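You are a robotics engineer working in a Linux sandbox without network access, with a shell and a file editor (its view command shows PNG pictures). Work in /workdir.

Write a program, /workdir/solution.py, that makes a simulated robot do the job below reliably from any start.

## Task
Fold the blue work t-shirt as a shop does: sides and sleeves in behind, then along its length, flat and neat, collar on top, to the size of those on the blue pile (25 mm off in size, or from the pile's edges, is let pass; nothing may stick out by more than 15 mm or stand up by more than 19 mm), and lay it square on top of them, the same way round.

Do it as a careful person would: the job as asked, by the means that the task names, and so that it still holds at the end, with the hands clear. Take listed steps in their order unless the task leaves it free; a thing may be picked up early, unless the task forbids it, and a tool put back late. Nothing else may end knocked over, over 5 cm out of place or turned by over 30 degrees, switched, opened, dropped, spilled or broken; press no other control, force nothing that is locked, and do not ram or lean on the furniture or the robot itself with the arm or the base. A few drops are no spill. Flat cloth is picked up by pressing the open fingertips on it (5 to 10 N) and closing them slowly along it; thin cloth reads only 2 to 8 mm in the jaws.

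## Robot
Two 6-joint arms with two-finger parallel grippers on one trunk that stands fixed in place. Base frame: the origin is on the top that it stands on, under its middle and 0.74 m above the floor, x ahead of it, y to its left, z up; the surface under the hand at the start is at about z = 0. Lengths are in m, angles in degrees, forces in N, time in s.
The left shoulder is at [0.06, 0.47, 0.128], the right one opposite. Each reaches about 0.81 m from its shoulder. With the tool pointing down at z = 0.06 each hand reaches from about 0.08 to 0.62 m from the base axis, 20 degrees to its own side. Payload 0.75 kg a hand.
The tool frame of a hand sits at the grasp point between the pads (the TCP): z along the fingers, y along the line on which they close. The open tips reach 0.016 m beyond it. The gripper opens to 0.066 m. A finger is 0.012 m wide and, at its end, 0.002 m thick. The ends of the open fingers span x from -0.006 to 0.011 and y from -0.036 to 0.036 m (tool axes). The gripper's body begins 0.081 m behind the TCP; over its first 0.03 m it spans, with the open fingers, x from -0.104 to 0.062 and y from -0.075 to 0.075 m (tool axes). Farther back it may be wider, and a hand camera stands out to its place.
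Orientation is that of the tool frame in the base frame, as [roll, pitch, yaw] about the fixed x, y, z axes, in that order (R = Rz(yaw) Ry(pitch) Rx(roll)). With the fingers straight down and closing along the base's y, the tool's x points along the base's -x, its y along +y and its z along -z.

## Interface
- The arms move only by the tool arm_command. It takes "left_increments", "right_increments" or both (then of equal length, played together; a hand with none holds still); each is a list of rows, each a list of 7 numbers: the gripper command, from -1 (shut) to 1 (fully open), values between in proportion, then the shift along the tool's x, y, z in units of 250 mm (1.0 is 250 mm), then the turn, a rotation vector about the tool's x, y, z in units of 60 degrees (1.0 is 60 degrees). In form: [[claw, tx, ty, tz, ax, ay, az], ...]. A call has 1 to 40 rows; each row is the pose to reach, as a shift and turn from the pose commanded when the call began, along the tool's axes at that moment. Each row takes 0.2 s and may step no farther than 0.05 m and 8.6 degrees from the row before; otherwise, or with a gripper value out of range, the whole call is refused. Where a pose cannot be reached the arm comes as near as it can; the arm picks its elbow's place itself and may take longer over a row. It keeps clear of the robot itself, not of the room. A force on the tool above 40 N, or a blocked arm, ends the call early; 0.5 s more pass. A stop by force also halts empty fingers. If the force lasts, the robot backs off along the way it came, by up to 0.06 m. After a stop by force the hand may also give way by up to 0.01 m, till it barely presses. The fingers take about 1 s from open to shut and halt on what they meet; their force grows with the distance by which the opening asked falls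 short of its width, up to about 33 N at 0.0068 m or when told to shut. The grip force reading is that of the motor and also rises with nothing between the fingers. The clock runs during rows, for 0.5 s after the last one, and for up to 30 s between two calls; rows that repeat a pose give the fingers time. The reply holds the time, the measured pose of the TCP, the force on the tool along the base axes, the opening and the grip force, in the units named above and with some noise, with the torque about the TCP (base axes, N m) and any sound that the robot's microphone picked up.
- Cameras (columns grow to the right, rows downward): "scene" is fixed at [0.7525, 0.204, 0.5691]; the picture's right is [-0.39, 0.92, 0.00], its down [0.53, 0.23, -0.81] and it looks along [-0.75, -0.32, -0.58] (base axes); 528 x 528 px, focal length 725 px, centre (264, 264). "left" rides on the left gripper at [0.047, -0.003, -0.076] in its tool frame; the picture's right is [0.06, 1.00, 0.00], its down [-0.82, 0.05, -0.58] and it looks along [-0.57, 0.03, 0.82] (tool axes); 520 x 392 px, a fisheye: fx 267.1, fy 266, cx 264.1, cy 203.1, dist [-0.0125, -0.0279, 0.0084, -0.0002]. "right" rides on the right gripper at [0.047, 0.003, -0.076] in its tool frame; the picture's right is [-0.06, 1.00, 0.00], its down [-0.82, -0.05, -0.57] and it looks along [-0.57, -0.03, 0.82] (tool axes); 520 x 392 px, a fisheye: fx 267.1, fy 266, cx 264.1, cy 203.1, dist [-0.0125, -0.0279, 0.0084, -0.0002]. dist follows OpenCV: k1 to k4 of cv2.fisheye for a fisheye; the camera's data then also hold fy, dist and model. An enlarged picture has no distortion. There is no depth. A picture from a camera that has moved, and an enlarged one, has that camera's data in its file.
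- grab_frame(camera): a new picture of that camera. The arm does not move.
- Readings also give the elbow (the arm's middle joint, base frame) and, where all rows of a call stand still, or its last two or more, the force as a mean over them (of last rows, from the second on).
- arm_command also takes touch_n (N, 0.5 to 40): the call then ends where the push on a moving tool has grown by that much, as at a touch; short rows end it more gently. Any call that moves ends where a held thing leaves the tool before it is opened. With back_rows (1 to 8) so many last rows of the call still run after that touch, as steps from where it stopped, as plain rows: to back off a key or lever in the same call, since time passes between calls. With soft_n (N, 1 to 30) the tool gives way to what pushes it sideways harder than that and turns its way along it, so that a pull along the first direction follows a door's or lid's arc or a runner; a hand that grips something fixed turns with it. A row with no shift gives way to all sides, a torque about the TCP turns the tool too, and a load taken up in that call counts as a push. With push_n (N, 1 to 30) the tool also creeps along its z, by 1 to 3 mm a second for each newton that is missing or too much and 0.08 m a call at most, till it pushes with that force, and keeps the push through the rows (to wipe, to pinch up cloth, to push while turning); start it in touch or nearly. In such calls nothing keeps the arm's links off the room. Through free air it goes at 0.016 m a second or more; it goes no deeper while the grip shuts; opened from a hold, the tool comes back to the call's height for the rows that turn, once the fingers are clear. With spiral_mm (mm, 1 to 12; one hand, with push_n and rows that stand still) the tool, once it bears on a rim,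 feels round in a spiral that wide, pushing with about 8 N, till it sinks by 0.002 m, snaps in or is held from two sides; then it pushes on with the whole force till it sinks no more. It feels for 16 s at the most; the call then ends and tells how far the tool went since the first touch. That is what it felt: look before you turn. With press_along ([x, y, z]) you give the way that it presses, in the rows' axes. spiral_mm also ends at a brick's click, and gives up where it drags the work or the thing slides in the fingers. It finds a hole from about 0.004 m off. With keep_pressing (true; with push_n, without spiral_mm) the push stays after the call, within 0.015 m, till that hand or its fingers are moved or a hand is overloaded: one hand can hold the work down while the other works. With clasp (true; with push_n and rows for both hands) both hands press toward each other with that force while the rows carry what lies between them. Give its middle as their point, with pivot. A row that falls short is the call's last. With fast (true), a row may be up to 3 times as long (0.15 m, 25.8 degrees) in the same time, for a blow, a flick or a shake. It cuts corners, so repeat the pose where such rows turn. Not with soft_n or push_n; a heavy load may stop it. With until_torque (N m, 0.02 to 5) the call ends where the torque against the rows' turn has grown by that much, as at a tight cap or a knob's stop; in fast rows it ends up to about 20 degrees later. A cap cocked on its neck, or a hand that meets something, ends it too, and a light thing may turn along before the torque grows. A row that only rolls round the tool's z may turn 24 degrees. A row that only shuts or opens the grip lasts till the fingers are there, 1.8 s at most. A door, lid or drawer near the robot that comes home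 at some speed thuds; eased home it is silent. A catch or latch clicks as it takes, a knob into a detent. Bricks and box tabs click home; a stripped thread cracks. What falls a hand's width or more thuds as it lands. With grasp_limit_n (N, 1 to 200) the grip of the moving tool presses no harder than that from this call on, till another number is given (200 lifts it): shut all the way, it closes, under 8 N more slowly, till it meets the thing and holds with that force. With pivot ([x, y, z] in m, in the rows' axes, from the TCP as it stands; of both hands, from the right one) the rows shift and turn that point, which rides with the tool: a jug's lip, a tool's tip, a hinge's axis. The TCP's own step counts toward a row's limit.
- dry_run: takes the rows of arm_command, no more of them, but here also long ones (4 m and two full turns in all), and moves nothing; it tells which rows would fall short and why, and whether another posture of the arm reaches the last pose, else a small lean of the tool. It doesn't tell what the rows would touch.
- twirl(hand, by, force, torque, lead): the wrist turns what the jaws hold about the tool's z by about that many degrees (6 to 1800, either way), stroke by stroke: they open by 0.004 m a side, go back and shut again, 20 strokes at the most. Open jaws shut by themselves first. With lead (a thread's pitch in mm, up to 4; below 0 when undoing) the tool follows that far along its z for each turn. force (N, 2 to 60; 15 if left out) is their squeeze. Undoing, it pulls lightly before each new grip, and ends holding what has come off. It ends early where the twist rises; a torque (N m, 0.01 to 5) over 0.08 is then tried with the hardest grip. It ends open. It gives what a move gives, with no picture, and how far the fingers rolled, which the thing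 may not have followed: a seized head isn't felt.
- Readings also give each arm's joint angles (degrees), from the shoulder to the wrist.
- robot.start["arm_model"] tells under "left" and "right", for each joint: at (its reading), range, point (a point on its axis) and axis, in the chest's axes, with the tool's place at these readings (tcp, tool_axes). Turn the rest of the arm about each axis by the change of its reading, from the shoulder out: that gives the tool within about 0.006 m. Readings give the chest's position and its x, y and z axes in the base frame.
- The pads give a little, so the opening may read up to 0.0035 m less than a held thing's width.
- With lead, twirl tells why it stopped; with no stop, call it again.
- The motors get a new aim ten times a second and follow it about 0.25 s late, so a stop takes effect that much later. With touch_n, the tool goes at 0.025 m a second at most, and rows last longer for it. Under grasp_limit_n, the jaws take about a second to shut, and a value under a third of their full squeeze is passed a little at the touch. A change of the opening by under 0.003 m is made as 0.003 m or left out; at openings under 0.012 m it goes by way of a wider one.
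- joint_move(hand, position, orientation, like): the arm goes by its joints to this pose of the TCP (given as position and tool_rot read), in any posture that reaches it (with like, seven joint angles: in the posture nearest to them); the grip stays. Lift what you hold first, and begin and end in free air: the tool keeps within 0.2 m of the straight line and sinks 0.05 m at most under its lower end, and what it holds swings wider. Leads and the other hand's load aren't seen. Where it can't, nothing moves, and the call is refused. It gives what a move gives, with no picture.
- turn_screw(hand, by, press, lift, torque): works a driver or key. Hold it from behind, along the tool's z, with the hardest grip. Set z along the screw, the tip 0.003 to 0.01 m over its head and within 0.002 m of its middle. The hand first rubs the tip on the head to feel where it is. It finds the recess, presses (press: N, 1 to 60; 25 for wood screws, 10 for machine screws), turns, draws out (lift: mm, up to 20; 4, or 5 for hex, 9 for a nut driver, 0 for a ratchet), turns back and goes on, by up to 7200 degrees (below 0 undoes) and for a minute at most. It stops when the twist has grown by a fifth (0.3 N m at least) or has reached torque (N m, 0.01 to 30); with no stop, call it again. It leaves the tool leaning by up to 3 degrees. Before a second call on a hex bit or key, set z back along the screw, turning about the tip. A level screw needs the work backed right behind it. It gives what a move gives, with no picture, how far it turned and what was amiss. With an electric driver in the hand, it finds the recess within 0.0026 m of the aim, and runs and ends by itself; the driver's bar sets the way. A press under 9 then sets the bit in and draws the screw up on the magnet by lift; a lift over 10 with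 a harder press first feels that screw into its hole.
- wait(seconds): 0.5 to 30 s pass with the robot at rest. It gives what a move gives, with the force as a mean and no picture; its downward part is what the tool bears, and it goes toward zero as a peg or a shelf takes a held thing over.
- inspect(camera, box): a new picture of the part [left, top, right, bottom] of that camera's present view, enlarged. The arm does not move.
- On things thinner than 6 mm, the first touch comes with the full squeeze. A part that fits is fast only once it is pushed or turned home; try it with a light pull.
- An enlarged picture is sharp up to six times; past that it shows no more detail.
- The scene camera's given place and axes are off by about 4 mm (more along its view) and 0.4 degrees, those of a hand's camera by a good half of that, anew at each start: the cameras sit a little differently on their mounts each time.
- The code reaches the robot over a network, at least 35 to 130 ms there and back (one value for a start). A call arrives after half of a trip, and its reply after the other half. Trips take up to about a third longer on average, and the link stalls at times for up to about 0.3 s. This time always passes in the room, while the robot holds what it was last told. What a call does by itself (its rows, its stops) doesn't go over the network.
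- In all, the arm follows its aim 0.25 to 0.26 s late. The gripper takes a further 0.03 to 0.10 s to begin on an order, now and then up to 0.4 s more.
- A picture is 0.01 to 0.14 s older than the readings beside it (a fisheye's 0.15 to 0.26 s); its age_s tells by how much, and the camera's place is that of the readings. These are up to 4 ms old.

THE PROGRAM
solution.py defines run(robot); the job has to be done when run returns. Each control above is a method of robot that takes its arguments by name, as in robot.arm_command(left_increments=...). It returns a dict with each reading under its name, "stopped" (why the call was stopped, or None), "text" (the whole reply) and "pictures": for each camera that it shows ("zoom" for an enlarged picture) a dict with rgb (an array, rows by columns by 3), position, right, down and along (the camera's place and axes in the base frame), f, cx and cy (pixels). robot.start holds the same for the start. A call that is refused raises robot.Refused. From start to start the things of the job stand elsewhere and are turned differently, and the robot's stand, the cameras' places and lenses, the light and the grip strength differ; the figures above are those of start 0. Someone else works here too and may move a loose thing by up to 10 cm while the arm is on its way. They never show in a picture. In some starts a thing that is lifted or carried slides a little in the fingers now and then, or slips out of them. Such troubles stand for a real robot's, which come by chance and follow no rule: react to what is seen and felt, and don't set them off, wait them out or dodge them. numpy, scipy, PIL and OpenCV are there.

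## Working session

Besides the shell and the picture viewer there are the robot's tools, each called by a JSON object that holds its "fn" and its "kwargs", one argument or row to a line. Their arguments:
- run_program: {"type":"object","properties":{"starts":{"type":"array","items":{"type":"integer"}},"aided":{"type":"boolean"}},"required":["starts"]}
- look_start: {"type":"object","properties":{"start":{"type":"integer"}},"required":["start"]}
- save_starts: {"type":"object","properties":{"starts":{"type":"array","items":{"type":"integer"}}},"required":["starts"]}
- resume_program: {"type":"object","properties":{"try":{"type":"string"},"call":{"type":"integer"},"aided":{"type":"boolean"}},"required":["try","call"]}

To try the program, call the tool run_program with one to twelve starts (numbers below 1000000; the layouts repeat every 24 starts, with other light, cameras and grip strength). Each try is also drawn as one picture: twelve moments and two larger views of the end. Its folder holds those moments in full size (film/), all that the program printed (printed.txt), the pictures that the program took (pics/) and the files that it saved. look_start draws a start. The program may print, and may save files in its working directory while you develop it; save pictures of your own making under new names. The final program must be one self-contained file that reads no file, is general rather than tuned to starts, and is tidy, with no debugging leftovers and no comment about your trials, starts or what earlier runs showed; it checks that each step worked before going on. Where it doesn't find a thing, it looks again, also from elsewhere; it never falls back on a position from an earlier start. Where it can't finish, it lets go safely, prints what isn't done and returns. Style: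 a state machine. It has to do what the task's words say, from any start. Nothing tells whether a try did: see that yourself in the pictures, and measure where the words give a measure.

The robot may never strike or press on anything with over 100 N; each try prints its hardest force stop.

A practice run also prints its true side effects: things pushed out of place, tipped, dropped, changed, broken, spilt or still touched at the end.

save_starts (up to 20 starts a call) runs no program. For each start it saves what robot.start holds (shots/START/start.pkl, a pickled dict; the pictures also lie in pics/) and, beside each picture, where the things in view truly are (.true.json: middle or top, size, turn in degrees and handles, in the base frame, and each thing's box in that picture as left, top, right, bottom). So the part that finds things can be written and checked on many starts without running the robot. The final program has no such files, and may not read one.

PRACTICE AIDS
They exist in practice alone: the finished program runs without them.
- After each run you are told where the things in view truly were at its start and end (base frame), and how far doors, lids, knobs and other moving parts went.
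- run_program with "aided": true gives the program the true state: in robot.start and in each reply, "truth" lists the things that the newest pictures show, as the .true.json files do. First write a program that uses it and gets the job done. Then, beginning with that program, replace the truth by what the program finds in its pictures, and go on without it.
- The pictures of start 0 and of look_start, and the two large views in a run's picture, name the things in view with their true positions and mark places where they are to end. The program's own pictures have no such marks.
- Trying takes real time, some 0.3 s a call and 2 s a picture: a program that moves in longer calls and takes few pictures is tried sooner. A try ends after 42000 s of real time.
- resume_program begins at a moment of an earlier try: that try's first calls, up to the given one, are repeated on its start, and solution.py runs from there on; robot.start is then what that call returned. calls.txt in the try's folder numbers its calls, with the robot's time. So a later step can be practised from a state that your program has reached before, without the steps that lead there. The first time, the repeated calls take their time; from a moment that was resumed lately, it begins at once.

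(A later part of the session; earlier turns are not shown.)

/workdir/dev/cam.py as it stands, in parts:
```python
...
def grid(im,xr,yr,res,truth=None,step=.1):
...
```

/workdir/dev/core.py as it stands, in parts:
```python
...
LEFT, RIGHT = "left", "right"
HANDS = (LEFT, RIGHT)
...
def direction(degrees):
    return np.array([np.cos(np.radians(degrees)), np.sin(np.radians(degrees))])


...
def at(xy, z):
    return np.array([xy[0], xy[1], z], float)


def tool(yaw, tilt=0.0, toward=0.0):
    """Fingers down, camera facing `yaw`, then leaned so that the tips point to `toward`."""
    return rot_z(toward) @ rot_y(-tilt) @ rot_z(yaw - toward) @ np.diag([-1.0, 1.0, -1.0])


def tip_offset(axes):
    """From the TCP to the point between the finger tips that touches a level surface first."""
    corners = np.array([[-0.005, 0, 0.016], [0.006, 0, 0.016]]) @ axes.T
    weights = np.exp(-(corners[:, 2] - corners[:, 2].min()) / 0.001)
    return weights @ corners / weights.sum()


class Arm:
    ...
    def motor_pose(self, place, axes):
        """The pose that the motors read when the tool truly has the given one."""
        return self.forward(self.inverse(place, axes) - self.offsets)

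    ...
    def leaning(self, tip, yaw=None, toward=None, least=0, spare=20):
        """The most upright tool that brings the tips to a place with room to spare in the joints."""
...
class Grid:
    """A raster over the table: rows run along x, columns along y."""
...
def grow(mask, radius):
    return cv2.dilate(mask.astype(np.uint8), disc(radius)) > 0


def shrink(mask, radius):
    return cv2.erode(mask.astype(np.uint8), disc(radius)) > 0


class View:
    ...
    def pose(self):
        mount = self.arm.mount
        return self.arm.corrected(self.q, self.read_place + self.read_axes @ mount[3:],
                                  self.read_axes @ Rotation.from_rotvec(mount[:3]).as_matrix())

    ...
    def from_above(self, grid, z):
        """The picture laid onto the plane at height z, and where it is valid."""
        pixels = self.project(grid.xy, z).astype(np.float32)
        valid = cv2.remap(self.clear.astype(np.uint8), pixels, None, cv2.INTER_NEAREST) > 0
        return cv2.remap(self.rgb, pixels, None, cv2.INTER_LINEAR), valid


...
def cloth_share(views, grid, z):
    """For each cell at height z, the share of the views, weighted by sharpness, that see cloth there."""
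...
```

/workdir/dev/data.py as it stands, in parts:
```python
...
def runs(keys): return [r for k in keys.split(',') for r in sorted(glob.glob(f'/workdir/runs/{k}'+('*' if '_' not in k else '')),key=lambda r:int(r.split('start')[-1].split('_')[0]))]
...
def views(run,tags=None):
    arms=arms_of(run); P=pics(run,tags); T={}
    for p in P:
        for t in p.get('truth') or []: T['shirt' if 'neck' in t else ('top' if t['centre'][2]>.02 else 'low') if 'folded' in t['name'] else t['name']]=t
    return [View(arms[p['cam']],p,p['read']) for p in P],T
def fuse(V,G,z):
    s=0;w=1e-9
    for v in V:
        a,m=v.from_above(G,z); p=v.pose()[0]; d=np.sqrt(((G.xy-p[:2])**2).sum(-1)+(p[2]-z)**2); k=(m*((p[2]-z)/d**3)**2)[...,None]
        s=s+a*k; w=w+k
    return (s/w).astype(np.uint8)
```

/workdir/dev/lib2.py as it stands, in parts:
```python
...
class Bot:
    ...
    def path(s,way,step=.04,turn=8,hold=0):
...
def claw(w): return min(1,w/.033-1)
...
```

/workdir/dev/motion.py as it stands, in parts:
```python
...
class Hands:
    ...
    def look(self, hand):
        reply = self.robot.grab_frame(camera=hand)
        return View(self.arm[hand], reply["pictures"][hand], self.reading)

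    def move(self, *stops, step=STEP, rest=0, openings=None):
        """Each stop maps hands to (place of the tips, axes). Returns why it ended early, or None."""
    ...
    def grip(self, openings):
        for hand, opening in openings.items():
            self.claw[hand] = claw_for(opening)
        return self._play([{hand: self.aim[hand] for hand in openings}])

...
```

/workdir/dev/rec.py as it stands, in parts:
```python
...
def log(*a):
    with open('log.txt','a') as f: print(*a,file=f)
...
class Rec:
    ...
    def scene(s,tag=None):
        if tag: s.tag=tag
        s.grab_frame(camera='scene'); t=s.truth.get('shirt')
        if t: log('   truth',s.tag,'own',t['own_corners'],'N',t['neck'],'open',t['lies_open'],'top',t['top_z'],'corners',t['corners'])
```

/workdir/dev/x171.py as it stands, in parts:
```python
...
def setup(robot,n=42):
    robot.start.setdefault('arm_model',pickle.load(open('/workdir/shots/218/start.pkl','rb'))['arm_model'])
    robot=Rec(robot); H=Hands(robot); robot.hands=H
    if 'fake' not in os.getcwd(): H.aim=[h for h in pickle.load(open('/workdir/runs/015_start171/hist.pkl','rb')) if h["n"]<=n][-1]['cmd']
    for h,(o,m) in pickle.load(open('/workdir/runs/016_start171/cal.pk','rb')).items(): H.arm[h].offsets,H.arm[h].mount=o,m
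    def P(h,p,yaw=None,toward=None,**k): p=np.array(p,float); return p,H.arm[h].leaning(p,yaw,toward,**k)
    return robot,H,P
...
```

View /workdir/viz/s.png

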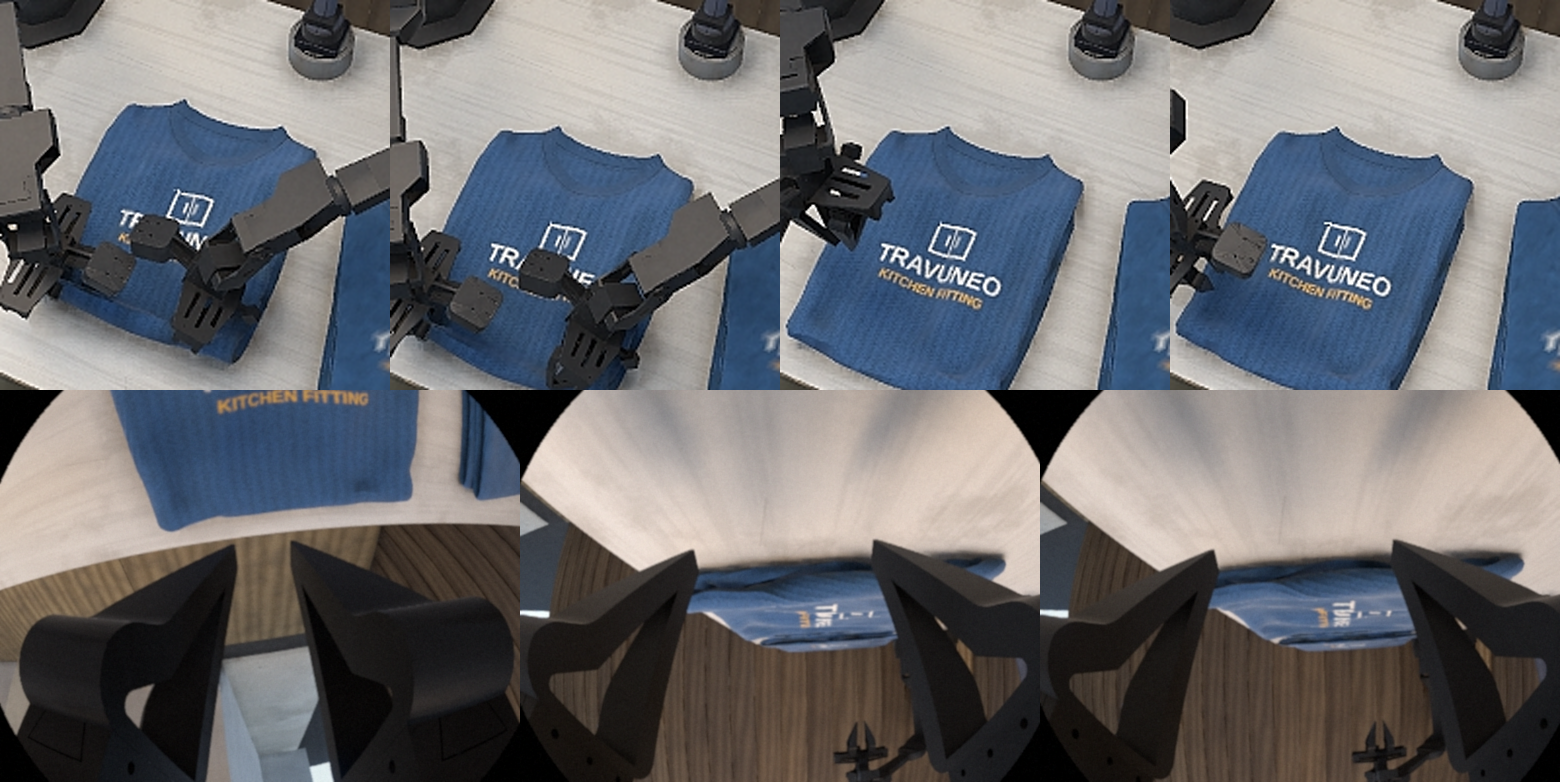

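```bash
cd /workdir && cat > solution.py <<'E'
import sys; sys.path.insert(0,'/workdir/dev')
from x171 import *
def run(robot):
    robot,H,P=setup(robot,26); D=.167972785; yc=-.08
    def Y(c,th,z):
        l=at(np.array(c)+direction(th)*D/2,z); r=at(np.array(c)-direction(th)*D/2,z)
        return {LEFT:P(LEFT,l,th-180,least=26),RIGHT:P(RIGHT,r,th)}
    for h,(p,R) in Y([.5,yc],90,.02).items(): H.aim[h]=H.arm[h].motor_pose(p-tip_offset(R),R); H.claw[h]=-1
    H.move(Y([.505,yc],90,.008))
    H.grip({h:.02 for h in HANDS}); robot.scene('open')
    H.move(Y([.53,yc],90,.05),Y([.53,yc],90,.1),{LEFT:P(LEFT,(.3,.35,.25),-90),RIGHT:P(RIGHT,(.5,-.12,.2),0)},step=.03); robot.scene('end')
    def scan(tag):
        robot.tag=tag
        for x,y in ((.52,-.22),(.52,-.12),(.50,-.02),(.49,.04),(.41,.04),(.42,-.08),(.43,-.2),(.31,-.2),(.31,-.08),(.30,.04)):
            H.move({RIGHT:P(RIGHT,(x,y,.17),0,spare=10)},rest=1,openings={RIGHT:.066}); H.look(RIGHT)
    scan('scan1')
    H.move({RIGHT:P(RIGHT,(.3,-.35,.2),0)})
    for y in (.035,-.05):
        R=H.arm[LEFT].leaning(np.array([.50,y,.06]),0,0) if y>0 else H.arm[LEFT].leaning(np.array([.50,y,.06]),-45,-45)
        H.move({LEFT:(np.array([.497,y,.07]),R)},{LEFT:(np.array([.497,y,-.008]),R)},rest=3,openings={LEFT:.03}); robot.scene('press')
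        H.move({LEFT:(np.array([.497,y,.08]),R)}); robot.scene('pressed')
    H.move({LEFT:P(LEFT,(.3,.35,.25),-90)})
    for y in (-.18,-.12):
        R=tool(0,14,0)
        H.move({RIGHT:(np.array([.50,y,.07]),R)},{RIGHT:(np.array([.50,y,-.005]),R)},rest=3,openings={RIGHT:.03}); robot.scene('press')
        H.move({RIGHT:(np.array([.50,y,.08]),R)}); robot.scene('pressed')
    scan('scan2')
E
cat > dev/height.py <<'E'
import sys; sys.path.insert(0,'/workdir/dev')
from data import *
def heights(V,xr,yr,zs,res=.001,win=17):
    G=Grid(xr,yr,res); S=[]
    for z in zs:
        s=0;w=0;q=0;w2=0
        for v in V:
            a,m=v.from_above(G,z); g=np.log(a.astype(np.float32).sum(-1)+30); g=cv2.GaussianBlur(g,(0,0),1)-cv2.GaussianBlur(g,(0,0),5)
            g=g/np.sqrt(cv2.GaussianBlur(g*g,(0,0),7)+1e-5); p=v.pose()[0]; d=np.sqrt(((G.xy-p[:2])**2).sum(-1)+(p[2]-z)**2)
            k=(shrink(m,8)*((p[2]-z)/d)**4).astype(np.float32); s=s+k*g; w=w+k; q=q+(k*g)**2; w2=w2+k*k
        S.append(cv2.GaussianBlur(s*s-q,(0,0),win/3)/(cv2.GaussianBlur(w*w-w2,(0,0),win/3)+1e-4))
    S=np.array(S); return G,np.array(zs)[S.argmax(0)],S.max(0)
def picture(V,xr,yr,z0,T=None):
    G,Z,C=heights(V,xr,yr,np.arange(z0-.004,z0+.05,.002)); M=shrink(grow(cloth_share(V,G,z0+.012)>.5,15),19)
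    im=cv2.applyColorMap(np.clip((Z-z0)/.045*255,0,255).astype(np.uint8),cv2.COLORMAP_TURBO)[...,::-1].copy(); im[~M]//=4
    print('height pct',np.percentile(Z[M&(C>.15)]-z0,[5,25,50,75,95,99]),'conf',np.median(C[M]))
    return np.hstack([cam.grid(fuse(V,G,z0+.018),xr,yr,.001,T),cam.grid(im,xr,yr,.001)])
if __name__=='__main__':
    r=runs(sys.argv[1])[0]; rows=[]
    for tag in sys.argv[2].split(','):
        V,T=views(r,tag); rows.append(picture(V,(.13,.58),(-.28,.13),0))
    cv2.imwrite('/workdir/viz/s.png',np.hstack(rows)[...,::-1])
E
```

```text
(no output)
```

{"fn": "resume_program", "kwargs": {
  "try": "021_start171",
  "call": 64,
  "aided": true
}}

```text
start 171: the program ran to its end; ended at 147 s after 63 calls; force stops 0; side effects: none; picture: runs/023_start171/film.png
truly, at the start (base frame, m): blue work t-shirt middle [0.333, -0.264, 0.021], its own corners (two of the hem, then the upper outer ends) [[0.562, -0.092, 0.012], [0.488, -0.238, 0.002], [0.258, -0.437, 0.008], [0.354, -0.193, 0.035]], the middle of its top edge [0.288, -0.46, 0.002], 23% lying open; folded blue work t-shirt middle [0.358, 0.295, 0.029], turned 103.0 degrees; folded blue work t-shirt middle [0.346, 0.283, 0.009], turned 100.0 degrees
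truly, at the end (base frame, m): blue work t-shirt middle [0.365, -0.073, 0.011], its own corners (two of the hem, then the upper outer ends) [[0.222, -0.183, 0.005], [0.216, -0.002, 0.004], [0.27, -0.021, 0.006], [0.278, -0.11, 0.008]], the middle of its top edge [0.181, -0.082, 0.002], 31% lying open; folded blue work t-shirt middle [0.358, 0.295, 0.029], turned 103.0 degrees; folded blue work t-shirt middle [0.346, 0.283, 0.009], turned 100.0 degrees
```

```bash
cd /workdir && grep -v scan runs/023_start171/log.txt | cut -c1-330 | sed 's/own.*open/open/' && python3 dev/height.py 023 scan1,scan2
```

```text
[1 t=91.2 real=14]  L[0.494 0.004 0.029] F[-10  10   3] w0.0053 R[ 0.502 -0.161  0.029] F[-9 -6  4] w0.0057 
[2 t=92.2 real=32]  L[0.498 0.007 0.029] F[-7  7  2] w0.0200 R[ 0.506 -0.162  0.028] F[1 1 3] w0.0198 
   truth open open 0.3 top 0.039 corners [[0.522, -0.198, 0.022], [0.513, 0.069, 0.034], [0.18, 0.056, 0.01], [0.21, -0.232, 0.006]]
[4 t=96.7 real=55] open L[0.3   0.352 0.268] F[ 6 -3  4] w0.0203 R[ 0.502 -0.122  0.202] F[10  9  3] w0.0198 
   truth end open 0.31 top 0.037 corners [[0.528, -0.201, 0.02], [0.516, 0.073, 0.03], [0.18, 0.055, 0.011], [0.211, -0.232, 0.006]]
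   truth press open 0.3 top 0.036 corners [[0.528, -0.201, 0.02], [0.522, 0.069, 0.002], [0.182, 0.056, 0.011], [0.211, -0.232, 0.006]]
[29 t=118.5 real=107] press L[0.495 0.041 0.085] F[ 1  0 -4] w0.0302 
   truth pressed open 0.31 top 0.036 corners [[0.528, -0.201, 0.02], [0.519, 0.074, 0.019], [0.182, 0.056, 0.01], [0.211, -0.232, 0.006]]
[31 t=121.4 real=122] pressed L[ 0.495 -0.048  0.022] F[ 1 -3  8] w0.0302 
   truth press open 0.31 top 0.036 corners [[0.528, -0.202, 0.02], [0.52, 0.072, 0.021], [0.182, 0.056, 0.011], [0.211, -0.232, 0.006]]
[33 t=122.5 real=137] press L[ 0.491 -0.042  0.076] F[ 2  0 -5] w0.0302 
   truth pressed open 0.31 top 0.036 corners [[0.528, -0.201, 0.02], [0.518, 0.075, 0.019], [0.181, 0.056, 0.01], [0.211, -0.232, 0.006]]
[35 t=125.1 real=141] pressed L[0.298 0.352 0.268] F[ 5 -3  2] w0.0302 
[36 t=128.1 real=157] pressed R[ 0.507 -0.177  0.026] F[ 1  1 13] w0.0300 
   truth press open 0.31 top 0.033 corners [[0.532, -0.202, 0.007], [0.518, 0.075, 0.019], [0.181, 0.055, 0.01], [0.214, -0.234, 0.007]]
[38 t=129.2 real=173] press R[ 0.5   -0.181  0.084] F[ 2  1 -5] w0.0300 
   truth pressed open 0.31 top 0.033 corners [[0.53, -0.203, 0.014], [0.518, 0.075, 0.019], [0.181, 0.055, 0.01], [0.213, -0.234, 0.007]]
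[40 t=131.2 real=186] pressed R[ 0.504 -0.115  0.025] F[-1  0 12] w0.0302 
   truth press open 0.31 top 0.034 corners [[0.533, -0.201, 0.014], [0.518, 0.075, 0.019], [0.181, 0.055, 0.01], [0.213, -0.233, 0.007]]
[42 t=132.3 real=202] press R[ 0.499 -0.12   0.081] F[ 1  2 -4] w0.0300 
   truth pressed open 0.31 top 0.033 corners [[0.53, -0.204, 0.013], [0.518, 0.075, 0.019], [0.181, 0.055, 0.01], [0.213, -0.233, 0.007]]
height pct [-0.002  0.012  0.018  0.024  0.03   0.048] conf 0.45478183
height pct [0.002 0.012 0.016 0.022 0.028 0.048] conf 0.46284458
```

View /workdir/viz/s.png

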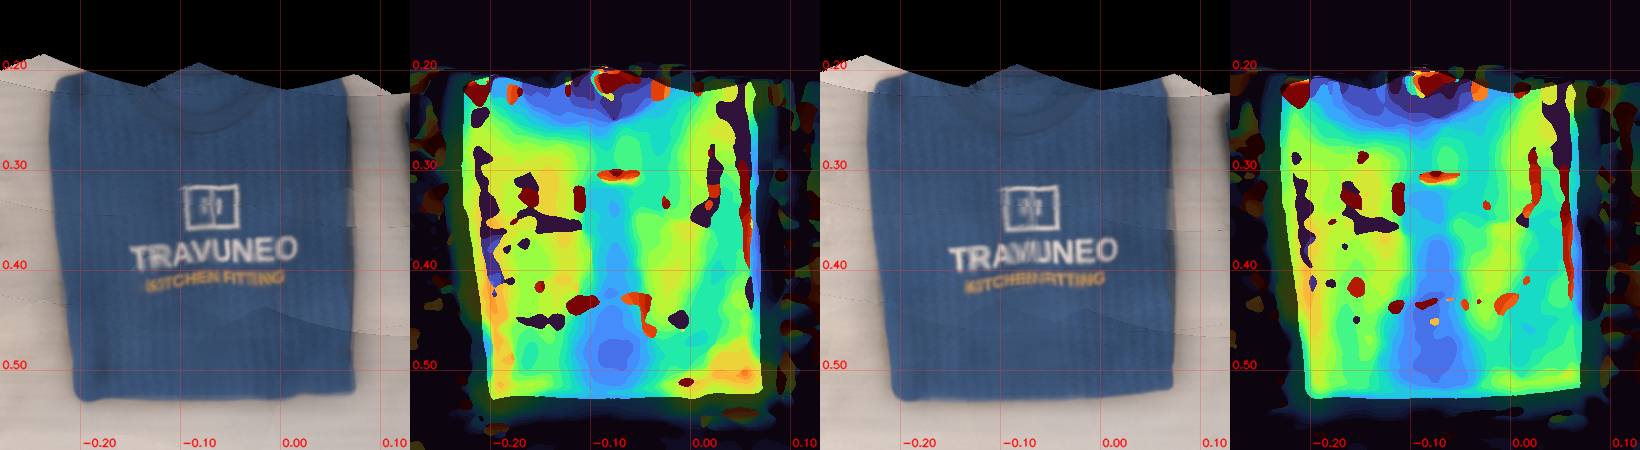

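```bash
cd /workdir; ls; ls dev runs; wc -l dev/*.py
```

```text
dev
pics
runs
shots
solution.py
start0
viz
dev:
__pycache__
ba.py
cam.py
core.py
data.py
exp015.py
exp021.py
fake.py
fit.py
fit2.py
height.py
kin.py
lay.py
lib.py
lib2.py
mo.py
motion.py
msheet.py
osheet.py
overview.py
rec.py
sheet.py
show3.py
t1.py
t2.py
t3.py
views.py
x171.py

runs:
002_start1
004_start0
005_start11
006_start11
007_start11
008_start11
009_start11
009_start35
009_start59
012_start11
012_start146
012_start147
012_start155
012_start171
012_start179
012_start218
012_start219
012_start227
012_start299
012_start50
012_start74
015_start112
015_start136
015_start171
015_start179
015_start218
015_start43
015_start58
015_start64
016_start171
016_start179
016_start218
016_start74
017_start0
017_start1
017_start10
017_start11
017_start2
017_start3
017_start4
017_start5
017_start6
017_start7
017_start8
017_start9
018_start12
018_start13
018_start14
018_start17
018_start19
018_start21
018_start22
018_start23
019_start171
020_start171
021_start171
022_start171
023_start171
   90 dev/ba.py
   46 dev/cam.py
  314 dev/core.py
   27 dev/data.py
   63 dev/exp015.py
   22 dev/exp021.py
   34 dev/fake.py
   37 dev/fit.py
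   15 dev/fit2.py
   22 dev/height.py
   47 dev/kin.py
   13 dev/lay.py
  104 dev/lib.py
  108 dev/lib2.py
   11 dev/mo.py
  114 dev/motion.py
    5 dev/msheet.py
   11 dev/osheet.py
   18 dev/overview.py
   33 dev/rec.py
   23 dev/sheet.py
   10 dev/show3.py
   12 dev/t1.py
   18 dev/t2.py
   18 dev/t3.py
   10 dev/views.py
   32 dev/x171.py
 1257 total
```

```bash
cd /workdir; cat dev/core.py
```

```text
import cv2
import numpy as np
from scipy.optimize import least_squares
from scipy.spatial.transform import Rotation

LEFT, RIGHT = "left", "right"
HANDS = (LEFT, RIGHT)
BLUE = 0.14


# ---------------------------------------------------------------- geometry

def rot_y(degrees):
    c, s = np.cos(np.radians(degrees)), np.sin(np.radians(degrees))
    return np.array([[c, 0, s], [0, 1, 0], [-s, 0, c]])


def rot_z(degrees):
    c, s = np.cos(np.radians(degrees)), np.sin(np.radians(degrees))
    return np.array([[c, -s, 0], [s, c, 0], [0, 0, 1]])


def heading(vector):
    return np.degrees(np.arctan2(vector[1], vector[0]))


def direction(degrees):
    return np.array([np.cos(np.radians(degrees)), np.sin(np.radians(degrees))])


def wrap(degrees):
    return (degrees + 180) % 360 - 180


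def norm(vector):
    return float(np.linalg.norm(vector))


def unit(vector):
    return np.asarray(vector, float) / norm(vector)


def at(xy, z):
    return np.array([xy[0], xy[1], z], float)


def tool(yaw, tilt=0.0, toward=0.0):
    """Fingers down, camera facing `yaw`, then leaned so that the tips point to `toward`."""
    return rot_z(toward) @ rot_y(-tilt) @ rot_z(yaw - toward) @ np.diag([-1.0, 1.0, -1.0])


def tip_offset(axes):
    """From the TCP to the point between the finger tips that touches a level surface first."""
    corners = np.array([[-0.005, 0, 0.016], [0.006, 0, 0.016]]) @ axes.T
    weights = np.exp(-(corners[:, 2] - corners[:, 2].min()) / 0.001)
    return weights @ corners / weights.sum()


class Arm:
    """Kinematics of one arm, with the errors of its joint readings and camera mount."""

    UPPER, FORE, HAND = np.hypot(0.3, 0.06), 0.3, 0.2
    CRANK = np.degrees(np.arctan2(0.06, 0.3))
    LOWEST = np.array([-175, -60, CRANK + 10, -175, 12, -175])
    HIGHEST = np.array([175, 70, 178, 175, 126, 175])

    def __init__(self, name, start):
        self.name = name
        self.sign = 1 if name == RIGHT else -1
        self.shoulder = np.add(start["chest position"], start["arm_model"][name]["point"][1])
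        self.offsets = np.zeros(6)
        self.mount = np.zeros(6)

    def joints(self, reading):
        return np.array(reading[self.name + "_joint angles"])[[0, 1, 3, 4, 5, 6]]

    def forward(self, q):
        base = rot_z(self.sign * q[0])
        fore = base @ rot_y(q[1] + q[2])
        axes = fore @ rot_z(self.sign * q[3]) @ rot_y(q[4]) @ rot_z(self.sign * q[5])
        elbow = self.shoulder + (base @ rot_y(q[1] + self.CRANK))[:, 2] * self.UPPER
        return elbow + fore[:, 2] * self.FORE + axes[:, 2] * self.HAND, axes

    def inverse(self, place, axes):
        """Joint angles for a pose; the arm is stretched toward one that is out of reach."""
        wrist = place - axes[:, 2] * self.HAND - self.shoulder
        cosine = (wrist @ wrist - self.UPPER ** 2 - self.FORE ** 2) / (2 * self.UPPER * self.FORE)
        bend = np.arccos(np.clip(cosine, -1, 1))
        pitch = np.degrees(np.arctan2(norm(wrist[:2]), wrist[2])
                           - np.arctan2(self.FORE * np.sin(bend), self.UPPER + self.FORE * np.cos(bend)))
        rest = (rot_z(heading(wrist)) @ rot_y(pitch + np.degrees(bend))).T @ axes
        return np.array([self.sign * heading(wrist), pitch - self.CRANK, np.degrees(bend) + self.CRANK,
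                         self.sign * heading(rest[:, 2]), np.degrees(np.arccos(np.clip(rest[2, 2], -1, 1))),
                         self.sign * heading([-rest[2, 0], rest[2, 1]])])

    def room(self, place, axes):
        """Degrees left to the nearest joint limit; below zero the pose is out of reach."""
        q = self.inverse(place, axes) - self.offsets
        beyond = norm(place - axes[:, 2] * self.HAND - self.shoulder) - self.UPPER - self.FORE
        return min((q - self.LOWEST).min(), (self.HIGHEST - q).min()) - 1000 * max(beyond, 0)

    def motor_pose(self, place, axes):
        """The pose that the motors read when the tool truly has the given one."""
        return self.forward(self.inverse(place, axes) - self.offsets)

    def corrected(self, q, place, axes):
        """The true pose of something that rides on the tool and is read at the given pose."""
        read_place, read_axes = self.forward(q)
        true_place, true_axes = self.forward(q + self.offsets)
        turn = true_axes @ read_axes.T
        return true_place + turn @ (place - read_place), turn @ axes

    def radius(self, xy):
        return norm(np.asarray(xy)[:2] - self.shoulder[:2])

    def azimuth(self, xy):
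        return heading(np.asarray(xy)[:2] - self.shoulder[:2])

    def leaning(self, tip, yaw=None, toward=None, least=0, spare=20):
        """The most upright tool that brings the tips to a place with room to spare in the joints."""
        outward = self.azimuth(tip)
        most = int(np.interp(tip[2], (0.0, 0.15), (48, 90)))
        options = [tool(outward if yaw is None else yaw, tilt, outward if toward is None else toward)
                   for tilt in range(least, most + 1, 2)]
        return max(options, key=lambda axes: min(self.room(tip - tip_offset(axes), axes), spare))


# ------------------------------------------------------------------ vision

class Grid:
    """A raster over the table: rows run along x, columns along y."""

    def __init__(self, x_range, y_range, cell):
        self.origin, self.cell = np.array([x_range[0], y_range[0]]), cell
        self.xy = np.stack(np.meshgrid(np.arange(*x_range, cell), np.arange(*y_range, cell), indexing="ij"), -1)

    def to_world(self, pixels):
        return self.origin + np.asarray(pixels, float)[..., ::-1] * self.cell

    def sample(self, image, xy):
        index = np.rint((np.asarray(xy) - self.origin) / self.cell).astype(int)
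        index = np.clip(index, 0, np.array(image.shape[:2]) - 1)
        return image[index[..., 0], index[..., 1]]


def disc(radius):
    return cv2.getStructuringElement(cv2.MORPH_ELLIPSE, (2 * radius + 1, 2 * radius + 1))


def grow(mask, radius):
    return cv2.dilate(mask.astype(np.uint8), disc(radius)) > 0


def shrink(mask, radius):
    return cv2.erode(mask.astype(np.uint8), disc(radius)) > 0


class View:
    """A picture of a hand camera, placed by the calibrated arm."""

    FIELD = 262

    def __init__(self, arm, picture, reading):
        self.arm, self.q = arm, arm.joints(reading)
        self.rgb = np.asarray(picture["rgb"])
        self.read_place = np.array(picture["position"], float)
        self.read_axes = np.array([picture["right"], picture["down"], picture["along"]], float).T
        self.focal = np.array([picture["f"], picture["fy"]])
        self.centre = np.array([picture["cx"], picture["cy"]]) - 0.5
        self.dist = np.array(picture["dist"])
        self.clear = self._clear_of_fingers(reading[arm.name + "_gripper_width"])

    def _clear_of_fingers(self, opening):
        rows, columns = np.mgrid[:self.rgb.shape[0], :self.rgb.shape[1]]
        u, v = columns - self.centre[0], rows - self.centre[1]
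        side = np.abs(u - (0.06 * v + 2) * self.arm.sign * 0.5)
        tip = 1250 * opening
        fingers = (side > tip - 16 + 0.15 * (v + 55)) & (v > -66 + 0.3 * np.clip(side - tip, 0, 130))
        return (np.hypot(u, v) < self.FIELD) & ~fingers

    def pose(self):
        mount = self.arm.mount
        return self.arm.corrected(self.q, self.read_place + self.read_axes @ mount[3:],
                                  self.read_axes @ Rotation.from_rotvec(mount[:3]).as_matrix())

    def _spread(self, angle):
        return np.polyval(np.r_[self.dist[::-1], 1], angle ** 2)

    def project(self, xy, z):
        place, axes = self.pose()
        seen = (xy - place[:2]) @ axes[:2] + (z - place[2]) * axes[2]
        across = np.hypot(seen[..., 0], seen[..., 1]) + 1e-9
        angle = np.minimum(np.arctan2(across, seen[..., 2]), 1.3)
        return self.centre + self.focal * seen[..., :2] * (angle * self._spread(angle) / across)[..., None]

    def rays(self, pixels):
        """Unit rays in the camera's own axes."""
        flat = (pixels - self.centre) / self.focal
        radius = angle = np.linalg.norm(flat, axis=-1) + 1e-9
        for _ in range(8):
            angle = radius / self._spread(angle)
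        return np.column_stack([flat * (np.sin(angle) / radius)[:, None], np.cos(angle)])

    def from_above(self, grid, z):
        """The picture laid onto the plane at height z, and where it is valid."""
        pixels = self.project(grid.xy, z).astype(np.float32)
        valid = cv2.remap(self.clear.astype(np.uint8), pixels, None, cv2.INTER_NEAREST) > 0
        return cv2.remap(self.rgb, pixels, None, cv2.INTER_LINEAR), valid


def blueness(rgb):
    rgb = rgb.astype(np.float32)
    return (rgb[..., 2] - rgb[..., 0]) / (rgb[..., 2] + rgb[..., 0] + 20)


def cloth_share(views, grid, z):
    """For each cell at height z, the share of the views, weighted by sharpness, that see cloth there."""
    cloth, seen = np.zeros(grid.xy.shape[:2]), np.zeros(grid.xy.shape[:2])
    for view in views:
        rgb, valid = view.from_above(grid, z)
        place = view.pose()[0]
        height = place[2] - z
        weight = valid * height / (((grid.xy - place[:2]) ** 2).sum(-1) + height ** 2) ** 1.5
        blue = blueness(rgb) > BLUE
        lit = rgb.max(-1) > 0.4 * np.percentile(view.rgb.max(-1)[view.clear], 85)
        cloth += weight * blue
        seen += weight * (blue | lit)
    return cloth / (seen + 1e-9)


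class Calibration:
    """Finds the arms' joint errors from features that several views of the table share."""

    GRID = Grid((-0.08, 0.64), (-0.8, 0.8), 0.0015)
    PLANE = 0.015
    SPREAD = np.tile(np.r_[1.5, 0.5, 0.5, 3, 3, 3, [0.004] * 3, [0.002] * 3], 2)

    def __init__(self, arms, views):
        self.arms, self.views = arms, views

    def solve(self):
        """Sets the errors in the arms; returns the fewest good matches that an arm has."""
        errors = np.concatenate([np.r_[arm.offsets, arm.mount] for arm in self.arms]) / self.SPREAD
        for gate, scales in ((0.12, (0.02, 0.005, 0.002)), (0.02, (0.002, 0.001))):
            self._match(gate)
            if len(self.bare) < 20:
                return 0
            for scale in scales:
                errors = least_squares(self._residuals, errors, args=(scale,), max_nfev=12).x
            self._apply(errors)
        good = np.abs(self._misses()[0]) < 0.002
        owner = np.array([view.arm.name for view in self.views])[self.pairs]
        return min(int((good & (owner == arm.name).any(1)).sum()) for arm in self.arms)

    def _apply(self, errors):
        for arm, own in zip(self.arms, (errors * self.SPREAD).reshape(2, 12)):
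            arm.offsets, arm.mount = own[:6], own[6:]

    def _features(self, view):
        rgb, valid = view.from_above(self.GRID, self.PLANE)
        grey = np.log(cv2.cvtColor(rgb, cv2.COLOR_RGB2GRAY).astype(np.float32) + 12) * valid
        mean = cv2.blur(grey, (61, 61)) / (cv2.blur(valid.astype(np.float32), (61, 61)) + 1e-3)
        image = (128 + 127 * np.tanh(3 * (grey - mean) * valid)).astype(np.uint8)
        sift = cv2.SIFT_create(2500, contrastThreshold=0.006)
        found = {point.pt: point for point in sift.detect(image, shrink(valid, 6).astype(np.uint8))
                 if point.size > 3}
        for point in found.values():
            point.angle = 0
        points, descriptors = sift.compute(image, list(found.values()))
        if not points:
            return None
        xy = self.GRID.to_world([point.pt for point in points])
        bare = self.GRID.sample(~grow(valid & (blueness(rgb) > 0.15), 16), xy)
        return xy, view.rays(view.project(xy, self.PLANE)), descriptors, bare

    def _match(self, gate):
        features = [self._features(view) for view in self.views]
        usable = [i for i, found in enumerate(features) if found is not None]
        pairs, rays, bare = [], [], []
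        for i, j in ((i, j) for i in usable for j in usable if j < i):
            (xy_a, rays_a, text_a, bare_a), (xy_b, rays_b, text_b, bare_b) = features[i], features[j]
            cost = (text_a ** 2).sum(1)[:, None] + (text_b ** 2).sum(1) - 2 * text_a @ text_b.T
            cost[np.hypot(xy_a[:, :1] - xy_b[:, 0], xy_a[:, 1:] - xy_b[:, 1]) > gate] = 1e6
            a, b = np.arange(len(cost)), cost.argmin(1)
            best, mutual = cost[a, b], cost.argmin(0)[b] == a
            cost[a, b] = 1e6
            keep = mutual & (best < 0.64 * cost.min(1)) & (best < 230 ** 2)
            a, b = a[keep], b[keep]
            if gate > 0.05 and len(a) >= 10:
                keep = cv2.estimateAffine2D(xy_a[a] * 1000, xy_b[b] * 1000, ransacReprojThreshold=10)[1]
                a, b = a[keep.ravel() > 0], b[keep.ravel() > 0]
            if len(a) >= 10:
                pairs += [(i, j)] * len(a)
                rays += zip(rays_a[a], rays_b[b])
                bare += list(bare_a[a] & bare_b[b])
        self.pairs, self.rays, self.bare = np.array(pairs), np.array(rays), np.array(bare)

    def _misses(self):
        """By what angle each pair of rays misses, and how far off the table's plane they meet."""
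        places, axes = (np.array(part)[self.pairs] for part in zip(*(view.pose() for view in self.views)))
        rays = np.einsum("nkij,nkj->nki", axes, self.rays)
        lengths = -places[..., 2] / rays[..., 2]
        base = places[:, 1] - places[:, 0]
        normal = np.cross(base, rays[:, 0] + rays[:, 1])
        normal /= np.linalg.norm(normal, axis=1, keepdims=True) + 1e-9
        apart = (places + rays * lengths[..., None])[..., :2]
        along = np.cross(normal, [0, 0, 1])[:, :2]
        return (((rays[:, 0] - rays[:, 1]) * normal).sum(1),
                ((apart[:, 0] - apart[:, 1]) * along).sum(1) * (-rays[..., 2] / lengths).min(1) * self.bare)

    def _residuals(self, errors, scale):
        self._apply(errors)
        misses = np.concatenate(self._misses()) / scale
        return np.r_[0.4 * np.sign(misses) * np.sqrt(np.log1p(misses ** 2)), errors]
```

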